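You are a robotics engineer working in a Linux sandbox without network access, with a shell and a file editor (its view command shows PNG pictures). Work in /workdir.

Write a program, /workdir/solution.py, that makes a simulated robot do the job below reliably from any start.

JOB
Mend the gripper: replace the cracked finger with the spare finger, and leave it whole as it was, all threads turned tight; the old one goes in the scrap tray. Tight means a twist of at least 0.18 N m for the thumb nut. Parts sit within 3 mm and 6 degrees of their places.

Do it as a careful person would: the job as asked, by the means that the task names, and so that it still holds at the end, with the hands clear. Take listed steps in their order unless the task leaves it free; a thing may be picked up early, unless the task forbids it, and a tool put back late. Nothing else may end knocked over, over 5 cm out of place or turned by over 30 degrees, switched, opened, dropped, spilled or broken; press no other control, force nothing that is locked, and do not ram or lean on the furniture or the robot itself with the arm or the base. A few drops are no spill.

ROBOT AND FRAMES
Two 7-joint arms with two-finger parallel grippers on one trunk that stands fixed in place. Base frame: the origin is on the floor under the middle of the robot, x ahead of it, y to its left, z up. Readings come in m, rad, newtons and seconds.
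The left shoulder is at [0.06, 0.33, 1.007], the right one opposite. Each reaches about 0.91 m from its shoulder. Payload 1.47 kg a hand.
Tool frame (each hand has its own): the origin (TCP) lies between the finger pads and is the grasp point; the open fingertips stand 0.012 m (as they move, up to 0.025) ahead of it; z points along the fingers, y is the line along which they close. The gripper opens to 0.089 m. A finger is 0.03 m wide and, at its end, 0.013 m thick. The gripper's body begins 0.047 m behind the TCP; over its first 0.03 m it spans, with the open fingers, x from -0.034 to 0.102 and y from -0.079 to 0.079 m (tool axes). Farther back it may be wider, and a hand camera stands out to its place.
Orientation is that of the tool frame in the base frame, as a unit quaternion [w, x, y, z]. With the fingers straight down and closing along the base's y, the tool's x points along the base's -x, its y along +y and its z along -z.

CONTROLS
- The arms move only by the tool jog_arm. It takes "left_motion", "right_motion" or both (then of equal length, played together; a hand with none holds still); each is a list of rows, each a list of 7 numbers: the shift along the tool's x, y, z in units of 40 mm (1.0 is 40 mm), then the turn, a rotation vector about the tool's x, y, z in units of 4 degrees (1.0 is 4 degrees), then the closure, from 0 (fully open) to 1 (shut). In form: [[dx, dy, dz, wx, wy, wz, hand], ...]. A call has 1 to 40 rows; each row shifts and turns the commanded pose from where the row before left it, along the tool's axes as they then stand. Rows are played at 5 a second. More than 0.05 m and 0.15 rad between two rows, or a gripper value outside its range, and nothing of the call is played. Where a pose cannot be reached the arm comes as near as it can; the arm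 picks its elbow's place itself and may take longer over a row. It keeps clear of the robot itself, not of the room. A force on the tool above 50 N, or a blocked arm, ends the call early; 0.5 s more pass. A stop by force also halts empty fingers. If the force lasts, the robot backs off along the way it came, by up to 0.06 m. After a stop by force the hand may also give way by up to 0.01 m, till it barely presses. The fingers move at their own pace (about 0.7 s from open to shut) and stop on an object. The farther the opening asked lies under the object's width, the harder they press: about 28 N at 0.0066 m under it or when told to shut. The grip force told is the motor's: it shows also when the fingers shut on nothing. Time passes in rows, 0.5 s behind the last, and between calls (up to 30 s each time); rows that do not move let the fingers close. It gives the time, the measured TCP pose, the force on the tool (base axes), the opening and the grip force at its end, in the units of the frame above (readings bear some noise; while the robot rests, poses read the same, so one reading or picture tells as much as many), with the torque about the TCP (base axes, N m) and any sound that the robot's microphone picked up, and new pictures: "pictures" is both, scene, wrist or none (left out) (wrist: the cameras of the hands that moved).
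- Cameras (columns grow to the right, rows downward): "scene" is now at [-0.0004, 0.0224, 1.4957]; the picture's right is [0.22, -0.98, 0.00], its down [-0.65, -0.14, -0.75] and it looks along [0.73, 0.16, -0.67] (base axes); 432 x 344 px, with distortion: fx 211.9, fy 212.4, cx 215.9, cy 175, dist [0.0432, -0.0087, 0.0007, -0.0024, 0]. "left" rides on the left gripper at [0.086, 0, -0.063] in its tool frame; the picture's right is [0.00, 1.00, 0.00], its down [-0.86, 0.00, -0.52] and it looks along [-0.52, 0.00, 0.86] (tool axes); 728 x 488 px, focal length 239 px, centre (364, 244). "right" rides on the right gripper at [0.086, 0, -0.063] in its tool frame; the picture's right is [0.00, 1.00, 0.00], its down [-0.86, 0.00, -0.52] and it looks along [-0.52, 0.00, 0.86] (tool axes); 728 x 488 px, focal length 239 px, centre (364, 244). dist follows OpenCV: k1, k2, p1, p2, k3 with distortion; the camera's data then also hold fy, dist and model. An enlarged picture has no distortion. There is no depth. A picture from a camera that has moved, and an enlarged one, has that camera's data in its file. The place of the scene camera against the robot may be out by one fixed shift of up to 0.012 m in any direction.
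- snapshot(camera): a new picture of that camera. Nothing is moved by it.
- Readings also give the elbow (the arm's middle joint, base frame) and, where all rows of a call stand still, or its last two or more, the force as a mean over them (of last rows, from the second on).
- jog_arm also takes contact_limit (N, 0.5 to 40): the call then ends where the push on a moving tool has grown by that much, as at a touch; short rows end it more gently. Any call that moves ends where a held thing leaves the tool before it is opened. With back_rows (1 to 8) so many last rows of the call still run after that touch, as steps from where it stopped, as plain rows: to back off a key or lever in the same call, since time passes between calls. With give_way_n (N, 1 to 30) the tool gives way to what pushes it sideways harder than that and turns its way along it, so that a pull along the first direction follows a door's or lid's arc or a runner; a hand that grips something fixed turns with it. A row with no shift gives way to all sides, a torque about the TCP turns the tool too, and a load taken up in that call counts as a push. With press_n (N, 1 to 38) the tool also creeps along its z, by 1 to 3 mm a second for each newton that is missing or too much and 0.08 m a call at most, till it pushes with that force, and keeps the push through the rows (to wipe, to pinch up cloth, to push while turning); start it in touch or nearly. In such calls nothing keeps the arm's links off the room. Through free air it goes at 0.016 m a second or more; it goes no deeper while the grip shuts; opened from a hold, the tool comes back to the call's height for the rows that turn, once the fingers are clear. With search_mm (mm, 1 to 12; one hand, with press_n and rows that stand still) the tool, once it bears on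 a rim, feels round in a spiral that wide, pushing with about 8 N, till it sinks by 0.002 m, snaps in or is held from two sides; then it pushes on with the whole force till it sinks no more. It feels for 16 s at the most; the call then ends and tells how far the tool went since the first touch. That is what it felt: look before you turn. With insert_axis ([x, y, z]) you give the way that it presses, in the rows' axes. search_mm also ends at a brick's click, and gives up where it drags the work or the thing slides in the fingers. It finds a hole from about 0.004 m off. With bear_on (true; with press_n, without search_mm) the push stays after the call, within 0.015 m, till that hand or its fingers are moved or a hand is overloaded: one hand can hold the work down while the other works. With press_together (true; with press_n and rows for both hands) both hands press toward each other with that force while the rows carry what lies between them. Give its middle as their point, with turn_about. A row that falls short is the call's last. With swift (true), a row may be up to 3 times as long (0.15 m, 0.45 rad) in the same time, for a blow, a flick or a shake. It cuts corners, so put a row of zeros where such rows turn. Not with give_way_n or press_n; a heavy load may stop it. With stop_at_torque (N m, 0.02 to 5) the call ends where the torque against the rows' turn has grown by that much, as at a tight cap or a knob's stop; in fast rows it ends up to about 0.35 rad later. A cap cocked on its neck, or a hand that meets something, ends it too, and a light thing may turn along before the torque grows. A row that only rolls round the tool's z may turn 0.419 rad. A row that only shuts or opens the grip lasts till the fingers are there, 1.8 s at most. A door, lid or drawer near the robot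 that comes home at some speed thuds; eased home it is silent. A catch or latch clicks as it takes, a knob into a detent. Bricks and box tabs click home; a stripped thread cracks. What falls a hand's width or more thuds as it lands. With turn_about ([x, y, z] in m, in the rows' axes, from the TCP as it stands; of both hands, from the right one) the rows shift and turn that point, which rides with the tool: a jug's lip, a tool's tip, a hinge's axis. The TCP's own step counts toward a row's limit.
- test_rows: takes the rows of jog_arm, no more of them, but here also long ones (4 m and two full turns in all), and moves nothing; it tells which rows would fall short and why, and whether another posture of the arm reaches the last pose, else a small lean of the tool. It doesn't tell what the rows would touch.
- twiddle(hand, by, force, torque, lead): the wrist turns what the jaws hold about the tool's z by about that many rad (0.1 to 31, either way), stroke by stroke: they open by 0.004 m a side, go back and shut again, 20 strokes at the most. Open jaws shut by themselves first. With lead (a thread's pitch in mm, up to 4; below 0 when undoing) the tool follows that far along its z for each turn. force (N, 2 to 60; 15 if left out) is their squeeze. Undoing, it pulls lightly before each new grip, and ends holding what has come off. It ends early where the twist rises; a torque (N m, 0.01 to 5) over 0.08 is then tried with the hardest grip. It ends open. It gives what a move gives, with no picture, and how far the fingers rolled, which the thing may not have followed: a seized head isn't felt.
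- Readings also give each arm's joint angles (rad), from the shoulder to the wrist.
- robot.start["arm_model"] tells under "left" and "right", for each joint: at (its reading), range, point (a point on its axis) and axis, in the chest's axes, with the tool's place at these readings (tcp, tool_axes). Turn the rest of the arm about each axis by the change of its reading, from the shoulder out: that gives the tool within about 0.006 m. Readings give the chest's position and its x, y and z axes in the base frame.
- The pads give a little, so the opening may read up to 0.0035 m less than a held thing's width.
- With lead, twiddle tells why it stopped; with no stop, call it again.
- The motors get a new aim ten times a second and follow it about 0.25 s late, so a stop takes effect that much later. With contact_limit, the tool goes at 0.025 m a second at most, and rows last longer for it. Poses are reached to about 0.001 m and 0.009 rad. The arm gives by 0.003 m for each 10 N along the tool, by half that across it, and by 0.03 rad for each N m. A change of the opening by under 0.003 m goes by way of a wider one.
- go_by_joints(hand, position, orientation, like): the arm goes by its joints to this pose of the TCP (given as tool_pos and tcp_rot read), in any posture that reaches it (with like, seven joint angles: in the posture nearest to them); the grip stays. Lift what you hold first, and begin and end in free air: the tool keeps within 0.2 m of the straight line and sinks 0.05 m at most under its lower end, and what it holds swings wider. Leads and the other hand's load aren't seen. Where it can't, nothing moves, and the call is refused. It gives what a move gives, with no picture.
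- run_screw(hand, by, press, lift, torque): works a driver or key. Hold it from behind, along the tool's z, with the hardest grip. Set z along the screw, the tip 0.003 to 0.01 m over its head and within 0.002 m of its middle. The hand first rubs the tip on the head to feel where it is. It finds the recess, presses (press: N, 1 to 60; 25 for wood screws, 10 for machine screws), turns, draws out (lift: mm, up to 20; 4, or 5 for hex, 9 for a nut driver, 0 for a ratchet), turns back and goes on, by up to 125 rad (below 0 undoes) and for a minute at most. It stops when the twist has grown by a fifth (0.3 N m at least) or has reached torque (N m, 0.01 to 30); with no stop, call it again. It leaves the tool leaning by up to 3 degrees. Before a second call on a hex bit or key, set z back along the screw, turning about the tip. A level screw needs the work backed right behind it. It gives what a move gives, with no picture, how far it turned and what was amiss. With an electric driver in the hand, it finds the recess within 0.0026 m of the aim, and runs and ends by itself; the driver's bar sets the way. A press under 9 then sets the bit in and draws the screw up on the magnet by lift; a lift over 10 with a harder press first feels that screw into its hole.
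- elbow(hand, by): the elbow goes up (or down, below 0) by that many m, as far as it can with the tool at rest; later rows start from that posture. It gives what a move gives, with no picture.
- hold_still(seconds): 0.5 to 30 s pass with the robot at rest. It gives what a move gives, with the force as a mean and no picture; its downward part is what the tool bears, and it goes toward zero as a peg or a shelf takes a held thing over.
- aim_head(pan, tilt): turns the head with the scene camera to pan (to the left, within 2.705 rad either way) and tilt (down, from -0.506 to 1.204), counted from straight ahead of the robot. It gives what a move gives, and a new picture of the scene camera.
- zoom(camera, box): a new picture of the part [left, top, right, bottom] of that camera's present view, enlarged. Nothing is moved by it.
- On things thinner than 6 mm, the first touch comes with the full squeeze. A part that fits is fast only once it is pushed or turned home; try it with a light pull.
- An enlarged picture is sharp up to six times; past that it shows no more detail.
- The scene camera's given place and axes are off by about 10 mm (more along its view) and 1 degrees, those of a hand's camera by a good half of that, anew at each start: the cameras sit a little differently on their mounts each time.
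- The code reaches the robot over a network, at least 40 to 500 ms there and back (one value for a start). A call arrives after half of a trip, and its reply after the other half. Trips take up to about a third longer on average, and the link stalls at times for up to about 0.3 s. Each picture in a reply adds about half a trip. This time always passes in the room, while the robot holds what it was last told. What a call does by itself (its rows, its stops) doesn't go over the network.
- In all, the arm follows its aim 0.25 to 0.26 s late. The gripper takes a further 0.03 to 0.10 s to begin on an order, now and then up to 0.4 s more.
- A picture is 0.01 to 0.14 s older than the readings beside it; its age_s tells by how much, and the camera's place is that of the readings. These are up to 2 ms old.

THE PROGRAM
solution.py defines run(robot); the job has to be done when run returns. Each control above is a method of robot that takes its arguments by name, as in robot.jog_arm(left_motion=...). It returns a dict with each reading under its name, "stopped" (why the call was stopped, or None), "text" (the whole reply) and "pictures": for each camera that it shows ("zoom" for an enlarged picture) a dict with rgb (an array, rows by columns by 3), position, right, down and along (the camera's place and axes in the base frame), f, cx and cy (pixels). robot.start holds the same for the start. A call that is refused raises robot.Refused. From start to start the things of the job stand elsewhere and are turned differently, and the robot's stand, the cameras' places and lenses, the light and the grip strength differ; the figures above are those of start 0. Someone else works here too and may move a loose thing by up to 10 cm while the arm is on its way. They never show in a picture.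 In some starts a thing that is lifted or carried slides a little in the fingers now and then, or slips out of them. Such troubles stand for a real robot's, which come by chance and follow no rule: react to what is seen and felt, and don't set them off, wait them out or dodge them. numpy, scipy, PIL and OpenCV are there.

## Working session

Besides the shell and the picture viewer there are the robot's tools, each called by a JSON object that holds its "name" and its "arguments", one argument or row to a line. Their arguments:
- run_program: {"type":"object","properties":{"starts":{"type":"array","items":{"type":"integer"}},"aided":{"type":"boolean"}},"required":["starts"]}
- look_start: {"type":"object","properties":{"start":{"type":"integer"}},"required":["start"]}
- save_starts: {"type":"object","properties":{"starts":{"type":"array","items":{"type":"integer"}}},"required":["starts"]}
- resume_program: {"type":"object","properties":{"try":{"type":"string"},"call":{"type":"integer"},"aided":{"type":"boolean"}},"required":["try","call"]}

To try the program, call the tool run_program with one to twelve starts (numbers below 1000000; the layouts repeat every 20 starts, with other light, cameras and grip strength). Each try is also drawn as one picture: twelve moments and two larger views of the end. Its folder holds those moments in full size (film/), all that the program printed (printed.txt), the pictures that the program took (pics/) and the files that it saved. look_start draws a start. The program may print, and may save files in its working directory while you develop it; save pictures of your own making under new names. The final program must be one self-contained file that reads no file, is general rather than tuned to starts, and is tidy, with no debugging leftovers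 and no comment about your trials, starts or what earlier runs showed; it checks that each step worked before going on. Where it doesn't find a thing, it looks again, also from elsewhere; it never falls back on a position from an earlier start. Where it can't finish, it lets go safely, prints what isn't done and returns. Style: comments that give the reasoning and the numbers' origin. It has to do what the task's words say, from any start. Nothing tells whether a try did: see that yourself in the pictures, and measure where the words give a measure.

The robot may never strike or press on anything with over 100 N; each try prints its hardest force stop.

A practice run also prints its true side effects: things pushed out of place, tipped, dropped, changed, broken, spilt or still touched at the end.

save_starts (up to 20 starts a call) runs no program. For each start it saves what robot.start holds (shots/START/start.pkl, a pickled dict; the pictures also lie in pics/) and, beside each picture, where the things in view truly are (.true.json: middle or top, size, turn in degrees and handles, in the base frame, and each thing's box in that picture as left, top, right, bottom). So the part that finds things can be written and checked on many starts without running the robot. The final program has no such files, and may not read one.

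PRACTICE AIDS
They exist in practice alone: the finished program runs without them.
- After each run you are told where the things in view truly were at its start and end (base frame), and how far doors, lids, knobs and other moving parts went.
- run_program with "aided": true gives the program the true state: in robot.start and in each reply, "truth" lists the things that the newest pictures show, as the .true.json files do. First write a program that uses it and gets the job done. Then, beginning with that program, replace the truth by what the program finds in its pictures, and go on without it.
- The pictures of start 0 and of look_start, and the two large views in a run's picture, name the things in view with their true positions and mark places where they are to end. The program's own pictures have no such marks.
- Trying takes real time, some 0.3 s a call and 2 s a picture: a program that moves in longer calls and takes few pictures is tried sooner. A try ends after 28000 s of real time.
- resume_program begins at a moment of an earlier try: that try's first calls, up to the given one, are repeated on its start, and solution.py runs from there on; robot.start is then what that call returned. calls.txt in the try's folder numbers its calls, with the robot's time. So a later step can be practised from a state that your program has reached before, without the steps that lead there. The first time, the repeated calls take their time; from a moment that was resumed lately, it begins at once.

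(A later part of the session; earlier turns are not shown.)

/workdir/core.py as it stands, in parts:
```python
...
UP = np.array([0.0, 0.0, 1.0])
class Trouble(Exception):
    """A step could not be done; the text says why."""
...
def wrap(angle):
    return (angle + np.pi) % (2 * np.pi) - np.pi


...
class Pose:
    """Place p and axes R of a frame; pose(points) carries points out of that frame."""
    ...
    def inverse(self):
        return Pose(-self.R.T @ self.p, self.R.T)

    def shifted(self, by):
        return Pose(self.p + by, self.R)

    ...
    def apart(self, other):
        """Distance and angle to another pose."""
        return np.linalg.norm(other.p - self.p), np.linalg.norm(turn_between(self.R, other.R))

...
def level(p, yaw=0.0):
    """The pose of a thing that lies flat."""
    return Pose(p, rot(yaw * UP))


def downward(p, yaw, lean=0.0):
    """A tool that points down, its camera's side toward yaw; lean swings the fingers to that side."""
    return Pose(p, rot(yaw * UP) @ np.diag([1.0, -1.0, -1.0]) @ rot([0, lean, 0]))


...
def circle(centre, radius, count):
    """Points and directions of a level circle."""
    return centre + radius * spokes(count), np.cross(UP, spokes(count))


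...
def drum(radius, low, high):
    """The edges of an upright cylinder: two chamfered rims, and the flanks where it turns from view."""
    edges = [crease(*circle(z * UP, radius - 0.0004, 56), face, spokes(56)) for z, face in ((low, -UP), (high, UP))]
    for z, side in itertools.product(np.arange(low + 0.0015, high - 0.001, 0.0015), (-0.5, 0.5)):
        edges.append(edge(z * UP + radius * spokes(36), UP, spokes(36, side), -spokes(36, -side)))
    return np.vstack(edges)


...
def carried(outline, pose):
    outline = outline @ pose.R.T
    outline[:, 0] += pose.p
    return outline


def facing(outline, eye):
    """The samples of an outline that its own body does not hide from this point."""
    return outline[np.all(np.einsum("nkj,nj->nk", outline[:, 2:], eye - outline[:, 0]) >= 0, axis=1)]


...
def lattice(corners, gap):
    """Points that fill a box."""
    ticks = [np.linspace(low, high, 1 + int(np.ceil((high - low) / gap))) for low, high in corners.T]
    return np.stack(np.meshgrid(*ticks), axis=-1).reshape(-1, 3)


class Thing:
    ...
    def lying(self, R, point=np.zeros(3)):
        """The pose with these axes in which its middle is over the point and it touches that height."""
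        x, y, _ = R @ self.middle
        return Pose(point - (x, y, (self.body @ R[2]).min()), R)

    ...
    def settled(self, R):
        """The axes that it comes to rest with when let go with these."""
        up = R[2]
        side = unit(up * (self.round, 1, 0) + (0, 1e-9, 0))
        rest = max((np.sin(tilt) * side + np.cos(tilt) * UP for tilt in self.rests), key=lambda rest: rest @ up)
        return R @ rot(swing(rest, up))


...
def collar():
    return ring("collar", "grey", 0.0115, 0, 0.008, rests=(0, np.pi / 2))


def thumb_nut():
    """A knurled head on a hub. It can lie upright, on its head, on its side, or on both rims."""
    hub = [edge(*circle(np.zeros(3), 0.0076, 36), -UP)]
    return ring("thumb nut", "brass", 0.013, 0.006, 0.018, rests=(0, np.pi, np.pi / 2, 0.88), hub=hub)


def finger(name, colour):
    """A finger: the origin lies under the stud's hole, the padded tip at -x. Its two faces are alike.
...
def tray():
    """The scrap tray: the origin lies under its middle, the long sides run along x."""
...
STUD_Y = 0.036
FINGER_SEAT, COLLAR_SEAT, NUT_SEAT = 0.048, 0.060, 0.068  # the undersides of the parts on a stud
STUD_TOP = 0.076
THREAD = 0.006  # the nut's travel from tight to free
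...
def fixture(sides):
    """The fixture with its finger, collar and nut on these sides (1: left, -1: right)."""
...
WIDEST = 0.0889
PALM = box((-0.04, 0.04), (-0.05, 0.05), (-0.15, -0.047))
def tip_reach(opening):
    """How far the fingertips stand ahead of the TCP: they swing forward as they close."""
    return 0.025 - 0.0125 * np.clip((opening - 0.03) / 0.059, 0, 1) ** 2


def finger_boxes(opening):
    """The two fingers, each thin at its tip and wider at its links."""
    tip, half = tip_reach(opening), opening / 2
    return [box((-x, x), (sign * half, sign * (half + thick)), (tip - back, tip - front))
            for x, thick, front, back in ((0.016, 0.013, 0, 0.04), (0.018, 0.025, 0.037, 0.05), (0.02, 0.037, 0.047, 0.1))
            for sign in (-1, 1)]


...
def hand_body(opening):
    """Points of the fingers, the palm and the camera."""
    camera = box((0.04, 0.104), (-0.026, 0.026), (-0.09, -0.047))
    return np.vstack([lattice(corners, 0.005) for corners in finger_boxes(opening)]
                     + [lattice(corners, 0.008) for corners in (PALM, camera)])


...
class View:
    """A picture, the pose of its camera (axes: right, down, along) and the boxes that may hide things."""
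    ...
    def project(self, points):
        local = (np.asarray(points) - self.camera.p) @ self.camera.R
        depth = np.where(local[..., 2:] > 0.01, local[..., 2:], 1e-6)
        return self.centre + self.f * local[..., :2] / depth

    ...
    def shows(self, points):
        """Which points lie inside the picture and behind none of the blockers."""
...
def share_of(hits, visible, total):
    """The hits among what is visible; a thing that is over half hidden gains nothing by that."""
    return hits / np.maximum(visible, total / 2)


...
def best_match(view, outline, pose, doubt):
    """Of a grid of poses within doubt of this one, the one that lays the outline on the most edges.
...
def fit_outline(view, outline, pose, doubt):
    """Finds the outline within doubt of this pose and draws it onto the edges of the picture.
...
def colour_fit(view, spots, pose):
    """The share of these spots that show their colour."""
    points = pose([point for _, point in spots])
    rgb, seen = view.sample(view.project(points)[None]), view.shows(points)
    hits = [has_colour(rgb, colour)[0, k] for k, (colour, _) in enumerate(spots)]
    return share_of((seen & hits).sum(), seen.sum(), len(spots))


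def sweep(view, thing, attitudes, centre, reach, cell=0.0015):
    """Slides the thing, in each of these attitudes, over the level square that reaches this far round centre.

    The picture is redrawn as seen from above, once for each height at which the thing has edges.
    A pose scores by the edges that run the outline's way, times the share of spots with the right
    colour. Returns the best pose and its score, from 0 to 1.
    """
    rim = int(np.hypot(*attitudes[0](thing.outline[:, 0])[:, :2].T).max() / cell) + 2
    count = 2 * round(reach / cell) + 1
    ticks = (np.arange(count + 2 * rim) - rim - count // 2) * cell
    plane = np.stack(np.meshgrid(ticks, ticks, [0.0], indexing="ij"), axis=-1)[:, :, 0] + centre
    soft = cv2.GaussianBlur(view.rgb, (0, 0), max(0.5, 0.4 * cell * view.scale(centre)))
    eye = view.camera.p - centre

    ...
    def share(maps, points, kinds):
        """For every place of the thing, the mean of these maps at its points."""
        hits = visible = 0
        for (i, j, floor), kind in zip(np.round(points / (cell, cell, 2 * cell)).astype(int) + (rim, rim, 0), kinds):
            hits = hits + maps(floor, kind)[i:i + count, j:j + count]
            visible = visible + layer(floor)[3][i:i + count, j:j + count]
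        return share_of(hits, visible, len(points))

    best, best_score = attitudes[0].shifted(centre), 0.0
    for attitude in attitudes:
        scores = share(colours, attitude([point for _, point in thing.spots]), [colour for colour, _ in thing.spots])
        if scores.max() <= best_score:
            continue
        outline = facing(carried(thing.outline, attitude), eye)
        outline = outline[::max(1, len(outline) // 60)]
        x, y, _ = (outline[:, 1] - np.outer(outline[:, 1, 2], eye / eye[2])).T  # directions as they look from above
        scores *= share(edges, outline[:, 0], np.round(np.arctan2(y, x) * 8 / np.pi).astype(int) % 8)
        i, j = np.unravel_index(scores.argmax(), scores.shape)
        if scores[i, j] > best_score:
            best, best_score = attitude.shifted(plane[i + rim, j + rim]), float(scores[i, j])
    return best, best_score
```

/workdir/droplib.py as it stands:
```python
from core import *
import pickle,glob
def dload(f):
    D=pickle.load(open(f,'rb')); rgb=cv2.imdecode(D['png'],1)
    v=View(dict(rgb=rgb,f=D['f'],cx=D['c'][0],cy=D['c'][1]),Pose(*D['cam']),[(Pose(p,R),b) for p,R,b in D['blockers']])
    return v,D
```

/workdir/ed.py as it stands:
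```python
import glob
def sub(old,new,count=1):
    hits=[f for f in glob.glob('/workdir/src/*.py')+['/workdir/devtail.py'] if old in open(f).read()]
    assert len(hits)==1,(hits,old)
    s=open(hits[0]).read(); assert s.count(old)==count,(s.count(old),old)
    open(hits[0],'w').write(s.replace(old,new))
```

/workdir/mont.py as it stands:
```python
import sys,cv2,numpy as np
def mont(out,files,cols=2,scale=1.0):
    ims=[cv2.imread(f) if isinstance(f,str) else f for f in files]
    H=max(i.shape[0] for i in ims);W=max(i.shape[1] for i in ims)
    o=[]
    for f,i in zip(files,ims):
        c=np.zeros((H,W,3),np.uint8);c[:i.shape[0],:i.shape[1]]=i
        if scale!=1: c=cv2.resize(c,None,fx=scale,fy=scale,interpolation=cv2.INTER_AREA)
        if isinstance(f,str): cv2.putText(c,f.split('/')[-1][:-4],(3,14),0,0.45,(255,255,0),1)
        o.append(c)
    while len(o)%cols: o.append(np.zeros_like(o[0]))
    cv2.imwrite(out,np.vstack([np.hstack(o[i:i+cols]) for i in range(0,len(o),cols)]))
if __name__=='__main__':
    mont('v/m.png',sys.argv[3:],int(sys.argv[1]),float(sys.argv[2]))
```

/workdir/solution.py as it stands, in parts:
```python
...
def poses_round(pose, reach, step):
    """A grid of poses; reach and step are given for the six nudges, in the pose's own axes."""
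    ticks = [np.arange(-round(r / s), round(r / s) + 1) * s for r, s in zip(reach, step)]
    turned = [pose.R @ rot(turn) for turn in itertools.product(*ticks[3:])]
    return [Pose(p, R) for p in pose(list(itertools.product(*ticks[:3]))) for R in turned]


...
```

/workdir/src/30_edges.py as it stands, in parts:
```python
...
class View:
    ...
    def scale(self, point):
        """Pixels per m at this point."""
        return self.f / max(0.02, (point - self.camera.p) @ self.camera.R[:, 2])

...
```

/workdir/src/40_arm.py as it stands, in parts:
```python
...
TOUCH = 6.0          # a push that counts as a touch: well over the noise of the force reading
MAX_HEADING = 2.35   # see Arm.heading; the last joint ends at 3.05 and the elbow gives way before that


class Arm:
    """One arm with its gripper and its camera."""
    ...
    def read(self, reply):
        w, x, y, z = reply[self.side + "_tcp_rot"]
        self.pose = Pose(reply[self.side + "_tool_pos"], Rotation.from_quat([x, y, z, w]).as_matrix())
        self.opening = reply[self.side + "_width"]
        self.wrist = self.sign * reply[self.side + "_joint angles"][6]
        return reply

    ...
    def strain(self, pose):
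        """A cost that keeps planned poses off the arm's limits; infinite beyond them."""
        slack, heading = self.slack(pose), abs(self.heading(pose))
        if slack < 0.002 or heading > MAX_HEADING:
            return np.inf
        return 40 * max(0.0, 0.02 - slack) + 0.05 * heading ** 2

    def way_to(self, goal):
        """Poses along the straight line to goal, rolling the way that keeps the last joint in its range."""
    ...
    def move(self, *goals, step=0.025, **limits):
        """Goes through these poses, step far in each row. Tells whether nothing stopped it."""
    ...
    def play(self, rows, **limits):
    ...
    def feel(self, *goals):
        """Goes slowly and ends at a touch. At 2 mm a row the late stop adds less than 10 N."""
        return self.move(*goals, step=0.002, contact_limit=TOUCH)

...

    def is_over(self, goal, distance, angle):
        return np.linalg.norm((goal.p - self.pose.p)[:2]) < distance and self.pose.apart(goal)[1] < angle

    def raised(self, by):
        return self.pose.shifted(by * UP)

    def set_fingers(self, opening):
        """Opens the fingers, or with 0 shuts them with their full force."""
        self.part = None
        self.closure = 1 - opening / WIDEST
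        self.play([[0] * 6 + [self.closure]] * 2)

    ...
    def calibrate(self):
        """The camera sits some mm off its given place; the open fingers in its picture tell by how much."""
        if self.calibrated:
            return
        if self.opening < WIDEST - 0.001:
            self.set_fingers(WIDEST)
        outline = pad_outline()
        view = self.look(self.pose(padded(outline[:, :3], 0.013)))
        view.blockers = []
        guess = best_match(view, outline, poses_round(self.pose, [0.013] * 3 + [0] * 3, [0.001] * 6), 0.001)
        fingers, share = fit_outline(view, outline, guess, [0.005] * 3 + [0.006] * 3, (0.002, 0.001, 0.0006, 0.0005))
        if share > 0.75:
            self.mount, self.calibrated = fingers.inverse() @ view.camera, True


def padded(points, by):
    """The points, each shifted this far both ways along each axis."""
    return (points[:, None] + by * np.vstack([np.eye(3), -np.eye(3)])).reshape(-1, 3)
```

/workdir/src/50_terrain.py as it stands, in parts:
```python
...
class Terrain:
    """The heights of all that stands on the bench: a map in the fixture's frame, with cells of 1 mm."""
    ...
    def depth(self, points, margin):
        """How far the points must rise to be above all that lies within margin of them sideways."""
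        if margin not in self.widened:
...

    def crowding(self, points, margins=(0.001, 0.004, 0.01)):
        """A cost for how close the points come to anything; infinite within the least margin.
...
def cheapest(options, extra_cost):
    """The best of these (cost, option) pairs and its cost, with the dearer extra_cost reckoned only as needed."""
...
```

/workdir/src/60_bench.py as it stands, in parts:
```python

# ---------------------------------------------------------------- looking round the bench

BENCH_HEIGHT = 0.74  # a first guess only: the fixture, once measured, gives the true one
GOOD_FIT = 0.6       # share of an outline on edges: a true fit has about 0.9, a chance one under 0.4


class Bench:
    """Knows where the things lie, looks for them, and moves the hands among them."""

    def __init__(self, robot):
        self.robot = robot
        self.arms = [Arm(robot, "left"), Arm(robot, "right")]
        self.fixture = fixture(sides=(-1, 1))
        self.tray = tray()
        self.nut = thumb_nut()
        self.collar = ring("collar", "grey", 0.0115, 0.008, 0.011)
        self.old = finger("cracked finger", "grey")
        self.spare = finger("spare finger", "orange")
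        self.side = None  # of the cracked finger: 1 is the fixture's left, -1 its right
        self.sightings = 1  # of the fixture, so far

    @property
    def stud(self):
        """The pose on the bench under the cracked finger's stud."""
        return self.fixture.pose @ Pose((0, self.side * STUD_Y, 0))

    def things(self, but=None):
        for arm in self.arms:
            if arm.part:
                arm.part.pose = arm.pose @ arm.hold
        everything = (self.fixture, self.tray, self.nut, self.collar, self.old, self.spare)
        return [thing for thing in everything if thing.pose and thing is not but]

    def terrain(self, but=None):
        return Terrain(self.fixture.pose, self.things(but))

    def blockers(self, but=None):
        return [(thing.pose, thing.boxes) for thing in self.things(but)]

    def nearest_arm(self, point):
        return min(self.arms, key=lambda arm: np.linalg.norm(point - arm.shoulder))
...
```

```bash
cd /workdir && python3 - <<'EOF'
from ed import sub
sub("radius - 0.0004, 56)","radius - 0.00035, 56)")
sub('"grey", 0.0115, 0, 0.008','"grey", 0.01135, 0, 0.008')
sub('''    """Points of the fingers, the palm and the camera."""
    camera = box((0.04, 0.104), (-0.026, 0.026), (-0.09, -0.047))
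    return np.vstack([lattice(corners, 0.005) for corners in finger_boxes(opening)]
                     + [lattice(corners, 0.008) for corners in (PALM, camera)])''','''    """Points of the fingers, the palm, the camera and the wrist."""
    camera = box((0.04, 0.104), (-0.026, 0.026), (-0.09, -0.047))
    wrist = box((-0.11, 0.06), (-0.06, 0.06), (-0.3, -0.19))
    return np.vstack([*(lattice(corners, 0.006) for corners in finger_boxes(opening)),
                      lattice(PALM, 0.012), lattice(camera, 0.012), lattice(wrist, 0.03)])''')
# arm
sub('''MAX_HEADING = 2.35   # see Arm.heading; the last joint ends at 3.05 and the elbow gives way before that
''','''MAX_HEADING = 2.35   # see Arm.heading; the last joint ends at 3.05 and the elbow gives way before that
FREE_SLANT = 0.5     # the hand can lean this far to any side,
MAX_SLANT = 1.05     # and this far with its fingers away from the shoulder; then its palm is near the bench
''')
sub('''        if slack < 0.002 or heading > MAX_HEADING:
            return np.inf
''','''        outward = abs(wrap(np.arctan2(pose.R[1, 2], pose.R[0, 2]) - self.bearing(pose.p))) < 0.9
        if slack < 0.002 or heading > MAX_HEADING or (pose.slant > FREE_SLANT + 0.01 and not outward):
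            return np.inf
''')
sub('''    def is_over(self, goal''','''    def wiggle_down(self):
        """Feels round for the hole with the held part and pushes it home."""
        self.play([[0] * 6 + [self.closure]] * 3, press_n=12, search_mm=2, insert_axis=(-self.pose.R[2]).tolist())

    def is_over(self, goal''')
sub('''        view = self.look(self.pose(padded(outline[:, :3], 0.013)))
        view.blockers = []
        guess = best_match(view, outline, poses_round(self.pose, [0.013] * 3 + [0] * 3, [0.001] * 6), 0.001)
        fingers, share = fit_outline(view, outline, guess, [0.005] * 3 + [0.006] * 3, (0.002, 0.001, 0.0006, 0.0005))
        if share > 0.75:''','''        view = self.look(self.pose(padded(outline[:, 0], 0.013)))
        view.blockers = []
        fingers, share = fit_outline(view, outline, self.pose, [0.013] * 3 + [0.012] * 3)
        if share > 0.7:''')

open('src/60_bench.py','w').write('''

# ---------------------------------------------------------------- looking round the bench

BENCH_HEIGHT = 0.74  # a first guess only: the fixture, once measured, gives the true one
GOOD_FIT = 0.62      # share of an outline on edges: a true fit has about 0.9, a chance one under 0.5
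SURE_FIT = 0.8


class Bench:
    """Knows where the things lie, looks for them, and moves the hands among them."""

    def __init__(self, robot):
        self.robot = robot
        self.arms = [Arm(robot, "left"), Arm(robot, "right")]
        self.whole = fixture(sides=(-1, 1))  # as it is to be,
        self.fixture = self.whole            # and, once the side is known, without the loose parts
        self.tray = tray()
        self.nut = thumb_nut()
        self.collar = collar()
        self.old = finger("cracked finger", "grey")
        self.spare = finger("spare finger", "orange")
        self.side = None    # of the cracked finger: 1 is the fixture's left, -1 its right
        self.sightings = 1  # of the fixture, so far

    @property
    def stud(self):
        """The pose on the bench under the cracked finger's stud."""
        return self.fixture.pose @ Pose((0, self.side * STUD_Y, 0))

    def on_bench(self, point):
        return np.array([*point[:2], self.fixture.pose.p[2]])

    def things(self, but=None):
        for arm in self.arms:
            if arm.part:
                arm.part.pose = arm.pose @ arm.hold
        everything = (self.fixture, self.tray, self.nut, self.collar, self.old, self.spare)
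        return [thing for thing in everything if thing.pose and thing is not but]

    def terrain(self, but=None):
        return Terrain(self.fixture.pose, self.things(but))

    def parking(self, but):
        """The terrain for a part that is put aside: it must not lie where the new finger will cover it."""
        return Terrain(self.fixture.pose, [self.whole, *self.things(but)])

    def blockers(self, but=None):
        return [(thing.pose, thing.boxes) for thing in self.things(but)]

    def nearest_arm(self, point):
        return min(self.arms, key=lambda arm: np.linalg.norm(point - arm.shoulder))

    def seat(self, part):
        """The part's pose on the stud; for the nut, where it rests on the thread's first turn."""
        height = {self.nut: NUT_SEAT + THREAD, self.collar: COLLAR_SEAT}.get(part, FINGER_SEAT)
        return self.stud.shifted(height * UP)

    def on_stud(self, pose):
        return np.linalg.norm((pose.p - self.stud.p)[:2]) < 0.004 and pose.p[2] - self.stud.p[2] > 0.04

    # -- moving

    def rest(self, arm):
        """Takes a hand out of the way: high, and a little outside its shoulder."""
        if not arm.resting:
            goal = downward(arm.shoulder + (0.32, arm.sign * 0.06, 0.04), arm.sign * 0.2)
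            if self.fixture.pose:
                self.fly(arm, goal)
            else:
                arm.move(*arm.way_to(goal)[1:])
            arm.resting = True

    def safe_heights(self, arm, way):
        """For these poses, the heights that keep hand and load 0.008 over all that is known.

        Away from its start the hand also stays over the height of the tray: someone may have moved it.
        """
        terrain = self.terrain(but=arm.part)
        body = hand_body(round(arm.opening, 3))
        if arm.part:
            body = np.vstack([body, arm.hold(arm.part.body)])
        heights = []
        for pose in way:
            unseen = self.tray.height * min(1.0, pose.apart(way[0])[0] / 0.15 + (arm.part is None))
            rise = max(terrain.depth(pose(body), 0.012), self.fixture.pose.p[2] + unseen - pose(body)[:, 2].min())
            heights.append(pose.p[2] + rise + 0.008)
        heights = ndimage.maximum_filter1d(heights, 3)
        return np.minimum(np.maximum.accumulate(heights), np.maximum.accumulate(heights[::-1])[::-1])  # no dips

    def clear(self, arm):
        """Raises the hand out from among the things."""
        rise = self.safe_heights(arm, [arm.pose])[0] - arm.pose.p[2]
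        if rise > 0.004:
            arm.move(arm.raised(rise))

    def fly(self, arm, goal):
        """Goes to goal, or as low over it as is safe. A load is kept low, so it has not far to fall."""
        way = arm.way_to(goal)
        way = [Pose([*pose.p[:2], height if arm.part else max(height, pose.p[2])], pose.R)
               for pose, height in zip(way, self.safe_heights(arm, way))]
        if not arm.move(*way, *[goal] * bool(goal.p[2] > way[-1].p[2])):
            arm.feel(arm.raised(0.02))
            raise Trouble(f"the {arm.side} arm was stopped on its way")

    def go(self, arm, goal, opening=None):
        """Flies one hand to goal, with the other out of the way and, if asked, the fingers set."""
        for other in self.arms:
            if other is not arm:
                self.rest(other)
        if opening and abs(arm.opening - opening) > 0.003:
            self.clear(arm)
            arm.set_fingers(opening)
        self.fly(arm, goal)

    def overlook(self, arm, point):
        """Brings the hand's camera about 0.24 over a point of the bench, leaning out if that is beyond the arm."""
        bearing, terrain = arm.bearing(point), self.terrain(but=arm.part)
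        poses = [(back + lean, downward(level(self.on_bench(point), bearing)((-back, 0, 0.17)), bearing, 0.1 + lean))
                 for back in np.arange(0, 0.4, 0.04) for lean in (back, 2 * back)]
        pose, _ = cheapest(poses, lambda pose: arm.strain(pose) + terrain.crowding(pose(hand_body(WIDEST)), (0.02,)))
        if pose:
            self.go(arm, pose)
            if not arm.part:
                arm.calibrate()

    # -- measuring

    def measure(self, arm, thing, guesses):
        """Fits the thing in enlarged pictures and returns its pose, or None if it is not there.

        Each guess is a pose, the frame in which that may be shifted and turned, and by how much.
        The likeliest come first; a later one must fit clearly better.
        """
        blockers = self.blockers(None if thing is self.fixture else thing)
        best, to_beat, pictured = None, GOOD_FIT, None
        for pose, frame, doubt in guesses:
            if pictured is None or pose.apart(pictured)[0] > 0.01:
                view, pictured = arm.look(padded(pose(thing.outline[:, 0]), max(doubt[:3]) + 0.004), blockers), pose
            inner = frame.inverse() @ pose
            frame, share = fit_outline(view, carried(thing.outline, inner), frame, doubt)
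            pose = frame @ inner
            sunk = self.fixture.pose.p[2] - pose(thing.body)[:, 2].min()
            if share > to_beat and (thing is self.fixture or (sunk < 0.003 and colour_fit(view, thing.spots, pose) >= 0.5)):
                best, to_beat = pose, share + 0.07
                if share > SURE_FIT:
                    break
        return best

    def guesses_near(self, part, pose):
        """The ways in which a part may lie within a few mm of this pose."""
        swivel = 0.3 * abs(np.sin(pose.tilt)) if part.round else 0.09
        if self.on_stud(pose):  # there it can only sit higher, tip and swivel
            pose = level(pose.p, pose.yaw)
            yield pose, pose, (0.002, 0.002, 0.006, 0.06, 0.15, swivel)
            yield pose, pose, (0.002, 0.002, 0.012, 0.06, 0.25, 8 * swivel)
            return
        middle = pose(part.middle)
        frame, rise = level(middle, pose.yaw), self.terrain(but=part).depth(middle[None], 0)
        floor = middle + rise * UP if rise < 0.006 else self.on_bench(middle)
        yield part.lying(part.settled(pose.R), floor), frame, (0.007, 0.007, 0.0009, 0.008, 0.008, swivel)
        yield pose, frame, (0.008, 0.008, 0.012, 0.3, 0.25, swivel)  # it leans on something

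    def guesses_round(self, arm, part, middle, reach):
        """Guesses for a loose part: its last place, then any attitude on the bench or on the fixture."""
        if part.pose:
            yield from self.guesses_near(part, part.pose)
        view = arm.look(blockers=self.blockers(part))
        floors = [(self.on_bench(middle), reach), (self.fixture.pose((0, 0, COLLAR_SEAT - 0.004)), 0.09)]
        for (centre, reach), tilt in itertools.product(floors, part.rests):
            guess, score = sweep(view, part, part.attitudes(tilt), centre, reach)
            if score > 0.1:
                yield from self.guesses_near(part, guess)

    def inspect(self, arm):
        """Measures how the held part sits. Between the pads it can slide in x and z and pivot about y."""
        pivot = arm.pose @ Pose((0, 0, tip_reach(arm.opening) - 0.005))
        pose = self.measure(arm, arm.part, [(arm.pose @ arm.hold, pivot, (far, 0.0006, far, 0.01, 50 * far, 0.01))
                                            for far in (0.005, 0.012)])
        if pose:
            arm.hold = arm.pose.inverse() @ pose
        return pose is not None

    def align(self, arm):
        """Corrects the hand's place by the fixture in its picture: the reading is only good to a mm."""
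        seen = self.measure(arm, self.fixture, [(self.fixture.pose, self.fixture.pose, [0.003] * 3 + [0.008] * 3)])
        if seen:
            top = self.stud((0, 0, STUD_TOP))
            error = seen(self.fixture.pose.inverse()(top)) - top
            self.sightings += 1  # the fixture's place is the mean of all sightings
            self.fixture.pose = self.fixture.pose.shifted(error / self.sightings)
            arm.pose = arm.pose.shifted(error / self.sightings - error)

    # -- finding

    def find_fixture(self):
        """Finds the fixture from the head, then measures it with the nearer hand."""
        picture = self.robot.start["pictures"]["scene"]
        for pan in (None, 0.0, 0.7, -0.7):
            if pan is not None:
                for arm in self.arms:
                    self.rest(arm)
                picture = self.robot.aim_head(pan=pan, tilt=0.8)["pictures"]["scene"]
            if self.spot_fixture(View(picture)) and self.measure_fixture():
                return
        raise Trouble("the gripper to be mended was not found")

    def spot_fixture(self, view):
        """The head's picture gives the fixture to about 0.04; its fingers face the robot."""
        bearing = np.arctan2(view.camera.R[1, 2], view.camera.R[0, 2])
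        middle = level((0, 0, BENCH_HEIGHT), bearing)((0.65, 0, 0))
        attitudes = [level(np.zeros(3), bearing + turn) for turn in np.radians(np.arange(-75, 76, 3))]
        rough, _ = sweep(view, self.fixture, attitudes, middle, 0.5, 0.003)
        box = view.frame(padded(rough(self.fixture.outline[:, 0]), 0.12))
        near = View(self.robot.zoom(camera="scene", box=box)["pictures"]["zoom"])
        pose, score = sweep(near, self.fixture, attitudes, rough.p, 0.08, 0.002)
        self.fixture.pose = pose if score > 0.2 else None
        return score > 0.2

    def measure_fixture(self):
        rough = self.fixture.pose
        arm = self.nearest_arm(rough.p)
        self.overlook(arm, rough((-0.02, 0, 0)))
        view = arm.look()
        attitudes = [level(np.zeros(3), rough.yaw + turn) for turn in np.radians(np.arange(-12, 13, 2))]
        self.fixture.pose = guess = sweep(view, self.fixture, attitudes, rough.p, 0.07)[0]
        pose = self.measure(arm, self.fixture, [(guess, guess, (0.005, 0.005, 0.008, 0.008, 0.008, 0.04))])
        self.whole.pose = pose and level(pose((0, 0, STUD_TOP)) - STUD_TOP * UP, pose.yaw)
        if pose is None:
            return False

        # The sound finger is orange like the spare; the cracked one has faded to grey.
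        spots = [spot for spot in self.spare.spots if spot[1][0] < -0.02]
        orange = {side: colour_fit(view, spots, pose @ Pose((0, side * STUD_Y, FINGER_SEAT))) for side in (-1, 1)}
        sound = max(orange, key=orange.get)
        if orange[sound] - orange[-sound] < 0.4:
            raise Trouble("it cannot be seen which finger is the cracked one")
        self.fixture, self.side = fixture(sides=(sound,)), -sound
        self.fixture.pose = self.whole.pose
        self.old.pose, self.collar.pose = self.seat(self.old), self.seat(self.collar)
        self.nut.pose = self.stud.shifted(NUT_SEAT * UP)
        return True

    def spot(self, arm, thing, middle, reach):
        """Looks for a loose thing this far round a point, from where the hand is. Tells whether it was seen."""
        if thing is self.tray:
            pose = self.spot_tray(arm.look(blockers=self.blockers(thing)), middle, reach)
        else:
            pose = self.measure(arm, thing, self.guesses_round(arm, thing, middle, reach))
        thing.pose = pose or thing.pose
        return pose is not None

    def spot_tray(self, view, middle, reach):
        """For the tray the sweep's 2 or 3 mm will do. Half hidden, it is given the benefit of its last place."""
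        attitudes = [level(np.zeros(3), yaw) for yaw in np.radians(np.arange(0, 180, 3))]
        pose, score = sweep(view, self.tray, attitudes, self.on_bench(middle), reach)
        if self.tray.pose:
            _, unmoved = sweep(view, self.tray, [Pose(np.zeros(3), self.tray.pose.R)], self.tray.pose.p, 0.003)
            if unmoved > 0.75 * score:
                pose = self.tray.pose
        return pose if score > 0.25 else None

    def review(self, arm):
        """Looks again at the loose things near the hand: one may have been moved to where it is to go."""
        for thing in self.things(but=self.fixture):
            if thing is not arm.part and not self.on_stud(thing.pose) and np.linalg.norm(thing.pose.p - arm.pose.p) < 0.2:
                self.spot(arm, thing, thing.pose.p, 0.12)

    def find(self, thing, arm):
        """Looks for a loose thing from where the hand is, from over its last place, then all over the bench."""
        places = [thing.pose.p] if thing.pose else []
        places += [self.fixture.pose((x, y, 0)) for x in (-0.02, -0.16, 0.12) for y in (0, -0.2, 0.2, -0.4, 0.4)]
        if self.spot(arm, thing, arm.pose.p, 0.25):
            return
        for place in places:
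            looker = arm if arm.part else self.nearest_arm(place)
            self.overlook(looker, place)
            if self.spot(looker, thing, place, 0.25):
                return
        raise Trouble(f"the {thing.name} was not found")
''')
sub('''        if self.calibrated:
            return
''','''        if self.calibrated:
            return
''')
EOF
cat src/[1-6]* > core.py; cat > t14.py <<'EOF'
# offline: find dropped parts in the saved wide + zoom pictures
from droplib import *
from mont import mont
import core,time,sys
np.set_printoptions(precision=1,suppress=True,linewidth=200)
class FakeArm:
    part=None
    def look(s,points=None,blockers=()): return s.wide if points is None else s.zoom
ims=[]
for f in sorted(glob.glob('runs/015_start4*/*_zoom1.pkl')):
    z,D=dload(f); w,_=dload(f.replace('zoom1','wide1')); arm=FakeArm(); arm.wide,arm.zoom=w,z
    b=Bench.__new__(Bench); b.arms=[]; b.whole=fixture((-1,1)); b.fixture=fixture((1,)); b.tray=tray(); b.nut=thumb_nut(); b.collar=collar(); b.old=finger('old','grey'); b.spare=finger('spare','orange'); b.side=-1
    b.fixture.pose=Pose(*D['F']); b.tray.pose=Pose(*D['tray'])
    th={'thumb':b.nut,'collar':b.collar,'cracked':b.old,'spare':b.spare}[f.split('/')[-1].split('_')[0]]
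    log=[]; F=core.fit_outline; S=core.sweep
    def fit(*a):
        r=F(*a); log.append('%.2f'%r[1]); return r
    def sw(*a):
        r=S(*a); log.append('| s%.2f d%d'%(r[1],1e3*np.linalg.norm((r[0](th.middle)-D['centre'])[:2]))); return r
    core.fit_outline,core.sweep=fit,sw; t=time.time()
    ok=b.spot(arm,th,D['centre']+(0.03,0.03,0),0.25)
    core.fit_outline,core.sweep=F,S
    im=z.rgb.astype(np.uint8)[...,::-1].copy()
    if ok:
        o=facing(carried(th.outline,th.pose),z.camera.p)
        for q,s in zip(z.project(o[:,0]),z.shows(o[:,0])): cv2.circle(im,(int(q[0]),int(q[1])),2,(0,255,0) if s else (255,0,255),-1)
    ims.append(im)
    print(f[14:-10],ok and ((th.pose(th.middle)-D['centre'])*1e3,round(np.degrees(th.pose.tilt))),*log,'%.1fs'%(time.time()-t))
mont('v/m.png',ims,4,0.45)
EOF
python3 t14.py
```

```text
43/collar (array([0.5, 0.8, 0.4]), 0) | s0.34 d1 0.76 0.65 | s0.51 d131 0.00 0.00 | s0.22 d63 0.00 0.09 | s0.27 d121 0.00 0.00 3.2s
43/cracked False | s0.36 d152 0.00 0.00 | s0.39 d141 0.00 0.00 | s0.39 d114 0.00 0.00 | s0.35 d129 0.00 0.00 6.9s
43/spare False | s0.36 d0 0.55 0.89 | s0.30 d12 0.16 0.30 | s0.33 d141 0.00 0.00 | s0.26 d134 0.00 0.00 8.2s
43/thumb (array([1.7, 1. , 2.4]), 158) | s0.24 d3 0.43 0.38 | s0.24 d2 0.28 0.71 | s0.23 d11 0.20 0.25 | s0.24 d1 0.48 0.59 | s0.16 d17 0.30 0.49 | s0.18 d19 0.27 0.38 | s0.17 d22 0.16 0.38 | s0.17 d17 0.23 0.41 8.7s
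45/cracked (array([-0.6, -0.5, -0.5]), 0) | s0.36 d1 0.88 2.3s
45/spare (array([-1. ,  1.1, -0.4]), 0) | s0.32 d1 0.81 2.2s
45/thumb (array([ 0.1, -0.2, -0.8]), 180) | s0.31 d2 0.46 0.45 | s0.30 d1 0.68 0.59 | s0.21 d12 0.31 0.32 | s0.26 d1 0.45 0.60 | s0.15 d207 0.00 0.00 | s0.16 d208 0.00 0.00 | s0.22 d199 0.00 0.00 | s0.18 d204 0.00 0.00 8.6s
47/collar False | s0.26 d1 0.18 0.28 | s0.39 d65 0.00 0.00 | s0.22 d384 0.00 0.00 | s0.27 d376 0.00 0.00 2.8s
47/cracked (array([ 0.2,  0.5, -1.3]), 0) | s0.46 d0 0.83 2.5s
47/spare (array([ 0.6, -1. , -0.4]), 0) | s0.31 d4 0.88 2.3s
47/thumb (array([ 1.9, -0.1,  9.4]), 164) | s0.30 d1 0.45 0.63 | s0.27 d0 0.65 0.75 | s0.25 d214 0.00 0.00 | s0.27 d1 0.38 0.61 | s0.14 d219 0.00 0.00 | s0.07 d146 | s0.14 d231 0.00 0.00 | s0.17 d207 0.00 0.00 6.2s
49/collar (array([-0.7, -0.3, -0.4]), 0) | s0.31 d1 0.69 0.77 | s0.54 d164 0.00 0.00 | s0.27 d40 0.05 0.48 | s0.30 d95 0.00 0.00 3.2s
49/cracked (array([ 0.7,  0.6, -0.2]), 0) | s0.42 d2 0.82 2.3s
49/spare (array([-0.2,  0.9,  0.3]), 0) | s0.29 d3 0.81 2.1s
49/thumb (array([ 0.1, -0.4, -0.6]), 180) | s0.28 d2 0.41 0.50 | s0.28 d0 0.63 0.59 | s0.20 d9 0.27 0.26 | s0.28 d5 0.42 0.59 | s0.25 d21 0.23 0.41 | s0.25 d21 0.18 0.40 | s0.26 d145 0.00 0.00 | s0.26 d20 0.19 0.41 8.4s
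```

```bash
cd /workdir && cat > t15.py <<'EOF'
from droplib import *
from mont import mont
np.set_printoptions(precision=2,suppress=True,linewidth=200)
ims=[]
def draw(z,th,P,txt):
    im=z.rgb.astype(np.uint8)[...,::-1].copy(); o=facing(carried(th.outline,P),z.camera.p); c=z.project(P(th.middle)); k=2
    r=int(z.scale(P.p)*(0.02 if th.round else 0.055)); k=300/r
    im=cv2.warpAffine(im,np.array([[k,0,300-k*(c[0]-.5)],[0,k,300-k*(c[1]-.5)]]),(600,600),flags=cv2.INTER_CUBIC)
    for q in z.project(o[:,0]): cv2.circle(im,tuple(np.round((q-c)*k+300).astype(int)),1,(0,0,255),-1)
    cv2.putText(im,txt,(5,20),0,0.7,(0,255,255),2); ims.append(im)
for f,th,tilt in (('45/thumb_zoom2',thumb_nut(),np.pi),('47/thumb_zoom2',thumb_nut(),np.pi),('49/thumb_zoom1',thumb_nut(),np.pi),('49/collar_zoom1',collar(),0),('47/collar_zoom1',collar(),np.pi/2),('47/collar_zoom2',collar(),np.pi/2)):
    z,D=dload('runs/015_start'+f+'.pkl'); c=D['centre']*(1,1,0)+0.74*UP; best=(0,None)
    for a in th.attitudes(tilt)[:12:2]:
        g=a.shifted(c); fr=level(g(th.middle)); inner=fr.inverse()@g
        p,s=fit_outline(z,carried(th.outline,inner),fr,(0.003,0.003,0.0009,0.008,0.008,0.3*abs(np.sin(tilt))))
        if s>best[0]: best=(s,p@inner)
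    print(f,best[0],(best[1](th.middle)-D['centre'])*1e3); draw(z,th,best[1],f+' %.2f'%best[0])
mont('v/m.png',ims,3,0.75)
EOF
python3 t15.py
```

```text
45/thumb_zoom2 0.6967741935483871 [-0.75  1.1  -0.28]Traceback (most recent call last):
  File "/workdir/t15.py", line 17, in <module>
    print(f,best[0],(best[1](th.middle)-D['centre'])*1e3); draw(z,th,best[1],f+' %.2f'%best[0])
                     ~~~~~~~^^^^^^^^^^^
TypeError: 'NoneType' object is not callable
```

View /workdir/v/m.png

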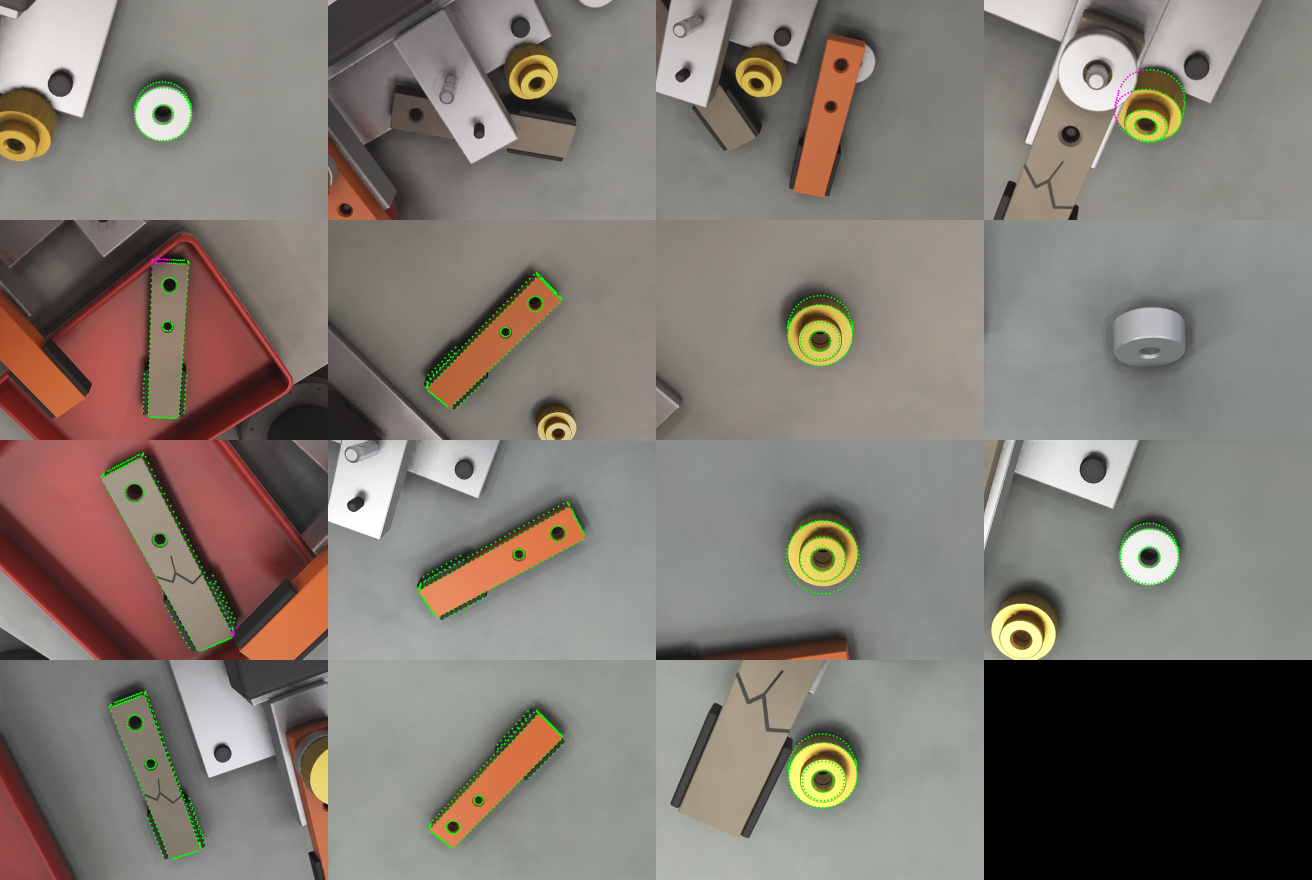

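```bash
cd /workdir && sed -i "s/('47\/thumb_zoom2'/('47\/thumb_zoom1'/; s/best=(0,None)/best=(-1,None)/" t15.py && python3 t15.py
```

```text
45/thumb_zoom2 0.6967741935483871 [-0.75  1.1  -0.28]
47/thumb_zoom1 0.6580645161290323 [ 0.62 -0.39 -0.21]
49/thumb_zoom1 0.6387096774193548 [ 0.29 -0.28 -0.13]
49/collar_zoom1 0.8230088495575221 [-0.51 -0.18  0.33]
47/collar_zoom1 0.8956521739130435 [-1.08 -0.22 -0.58]
47/collar_zoom2 0.9217391304347826 [-0.58  0.1  -0.58]
```

View /workdir/v/m.png

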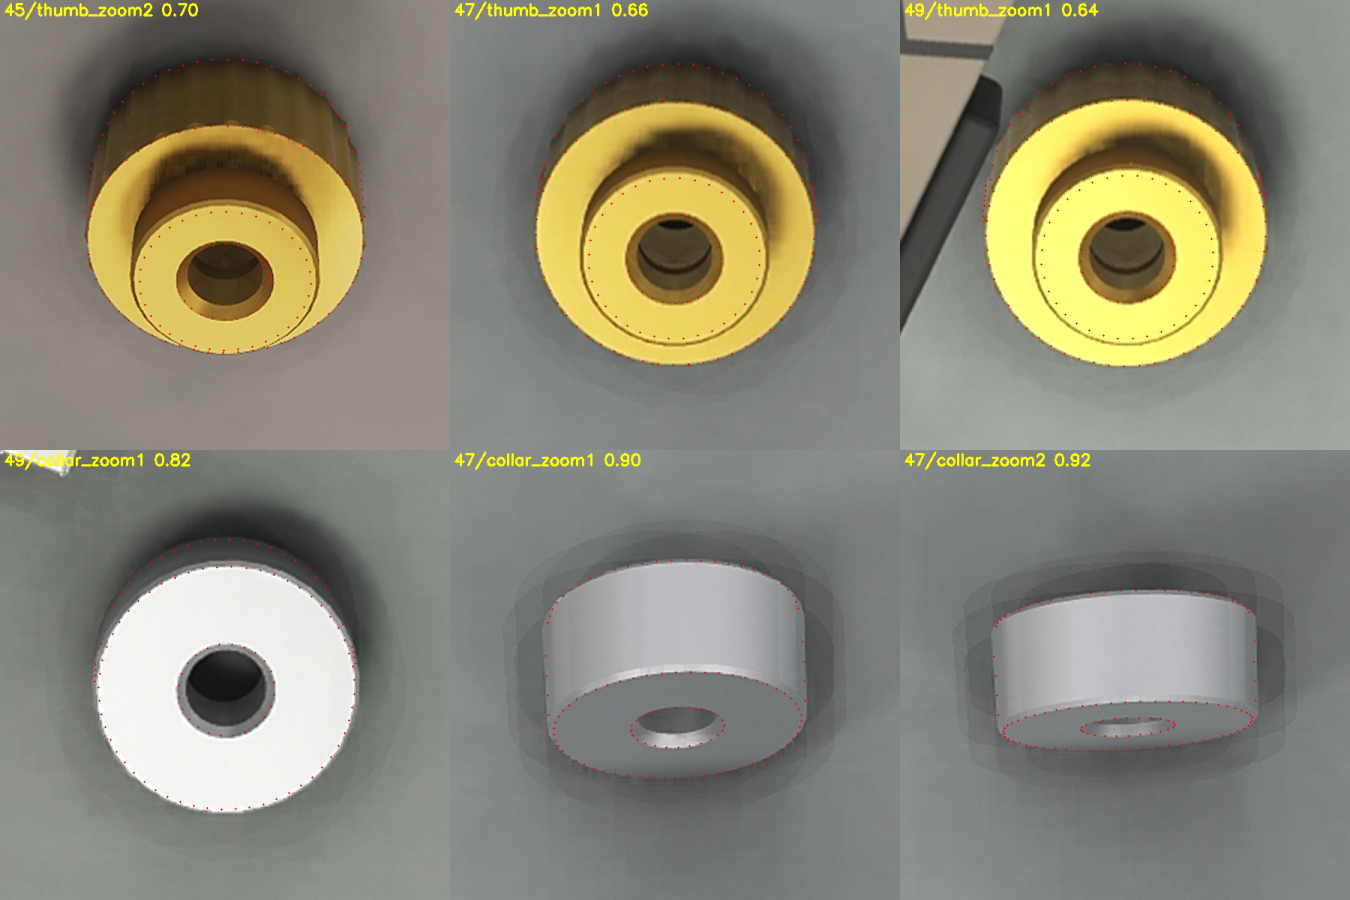

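```bash
cd /workdir && python3 - <<'EOF'
from ed import sub
sub("np.zeros(3), 0.0076, 36)","np.zeros(3), 0.0081, 36)")
sub("np.pi / 2, 0.88)","np.pi / 2, 0.93)")
sub('''    colour. Returns the best pose and its score, from 0 to 1.''','''    colour. Yields the best poses, each 0.02 or more from the last ones, with their scores from 0 to 1.''')
sub('''        return share_of(hits, visible, len(points))

    best, best_score = attitudes[0].shifted(centre), 0.0
    for attitude in attitudes:
        scores = share(colours, attitude([point for _, point in thing.spots]), [colour for colour, _ in thing.spots])
        if scores.max() <= best_score:
            continue
''','''        return hits / np.sqrt(len(points) * np.maximum(visible, len(points) / 2))  # what is hidden counts half

    best, which = np.zeros((count, count), np.float32), np.zeros((count, count), int)
    for index, attitude in enumerate(attitudes):
        scores = share(colours, attitude([point for _, point in thing.spots]), [colour for colour, _ in thing.spots])
        if scores.max() < 0.3:
            continue
''')
sub('''        i, j = np.unravel_index(scores.argmax(), scores.shape)
        if scores[i, j] > best_score:
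            best, best_score = attitude.shifted(plane[i + rim, j + rim]), float(scores[i, j])
    return best, best_score
''','''        which[scores > best] = index
        best = np.maximum(best, scores)
    while True:
        i, j = np.unravel_index(best.argmax(), best.shape)
        yield attitudes[which[i, j]].shifted(plane[i + rim, j + rim]), float(best[i, j])
        cv2.circle(best, (int(j), int(i)), round(0.02 / cell), 0, -1)
''')
sub('''            guess, score = sweep(view, part, part.attitudes(tilt), centre, reach)
            if score > 0.1:
                yield from self.guesses_near(part, guess)''','''            for guess, score in itertools.islice(sweep(view, part, part.attitudes(tilt), centre, reach), 2):
                if score > 0.15:
                    yield from self.guesses_near(part, guess)''')
sub("rough, _ = sweep(view, self.fixture, attitudes, middle, 0.5, 0.003)","rough, _ = next(sweep(view, self.fixture, attitudes, middle, 0.5, 0.003))")
sub("pose, score = sweep(near, self.fixture, attitudes, rough.p, 0.08, 0.002)","pose, score = next(sweep(near, self.fixture, attitudes, rough.p, 0.08, 0.002))")
sub("self.fixture.pose = guess = sweep(view, self.fixture, attitudes, rough.p, 0.07)[0]","guess, _ = next(sweep(view, self.fixture, attitudes, rough.p, 0.07))\n        self.fixture.pose = guess")
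sub("pose, score = sweep(view, self.tray, attitudes, self.on_bench(middle), reach)","pose, score = next(sweep(view, self.tray, attitudes, self.on_bench(middle), reach))")
sub("_, unmoved = sweep(view, self.tray, [Pose(np.zeros(3), self.tray.pose.R)], self.tray.pose.p, 0.003)","_, unmoved = next(sweep(view, self.tray, [Pose(np.zeros(3), self.tray.pose.R)], self.tray.pose.p, 0.003))")
s=open('t14.py').read()
s=s.replace('''        r=S(*a); log.append('| s%.2f d%d'%(r[1],1e3*np.linalg.norm((r[0](th.middle)-D['centre'])[:2]))); return r''','''        log.append('|')
        for r in S(*a): log.append('s%.2f/%d'%(r[1],1e3*np.linalg.norm((r[0](th.middle)-D['centre'])[:2]))); yield r''').replace("r=F(*a); log.append('%.2f'%r[1]); return r","r=F(*a); r[1] and log.append('%.2f'%r[1]); return r")
open('t14.py','w').write(s)
EOF
cat src/[1-6]* > core.py; python3 t14.py
```

```text
43/collar (array([0.5, 0.8, 0.4]), 0) | s0.34/1 0.76 0.65 s0.27/154 | s0.51/131 s0.46/102 | s0.22/63 0.09 s0.20/77 | s0.27/121 s0.27/80 2.6s
43/cracked False | s0.33/104 s0.31/83 | s0.32/110 s0.30/274 | s0.33/90 0.26 s0.29/76 0.20 | s0.31/92 0.15 0.18 s0.29/63 0.46 0.57 6.9s
43/spare False | s0.28/0 0.55 0.89 s0.18/19 0.27 0.52 | s0.30/12 0.16 0.30 s0.22/22 0.26 0.51 | s0.30/139 s0.23/138 | s0.26/134 s0.19/136 7.2s
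43/thumb (array([1.3, 0.5, 0.2]), 156) | s0.21/3 0.30 0.35 s0.04/23 | s0.22/2 0.30 0.90 1.2s
45/cracked (array([-0.6, -0.5, -0.5]), 0) | s0.34/1 0.88 1.5s
45/spare (array([-1. ,  1.1, -0.4]), 0) | s0.32/1 0.81 1.5s
45/thumb (array([ 0.1, -0.2, -0.9]), 180) | s0.31/2 0.46 0.45 s0.05/303 | s0.30/1 0.91 1.5s
47/collar False | s0.26/1 0.18 0.28 s0.18/60 | s0.36/61 0.49 s0.35/349 | s0.16/428 s0.15/443 | s0.24/418 s0.24/374 2.2s
47/cracked (array([ 0.2,  0.5, -1.3]), 0) | s0.45/1 0.83 1.5s
47/spare (array([ 0.6, -1. , -0.4]), 0) | s0.31/4 0.88 1.6s
47/thumb (array([ 0.4, -0.4, -0.8]), 180) | s0.30/1 0.45 0.63 s0.04/21 | s0.27/0 0.90 1.1s
49/collar (array([-0.7, -0.3, -0.4]), 0) | s0.31/1 0.69 0.77 s0.22/73 | s0.52/144 s0.46/38 0.42 0.64 | s0.27/40 0.05 0.48 s0.23/116 | s0.30/95 s0.28/81 2.4s
49/cracked (array([ 0.7,  0.6, -0.2]), 0) | s0.42/2 0.82 1.5s
49/spare (array([-0.2,  0.9,  0.3]), 0) | s0.29/3 0.81 1.7s
49/thumb (array([ 0.1, -0.4, -0.7]), 180) | s0.27/2 0.41 0.50 s0.04/21 | s0.28/0 0.86 1.2s
```

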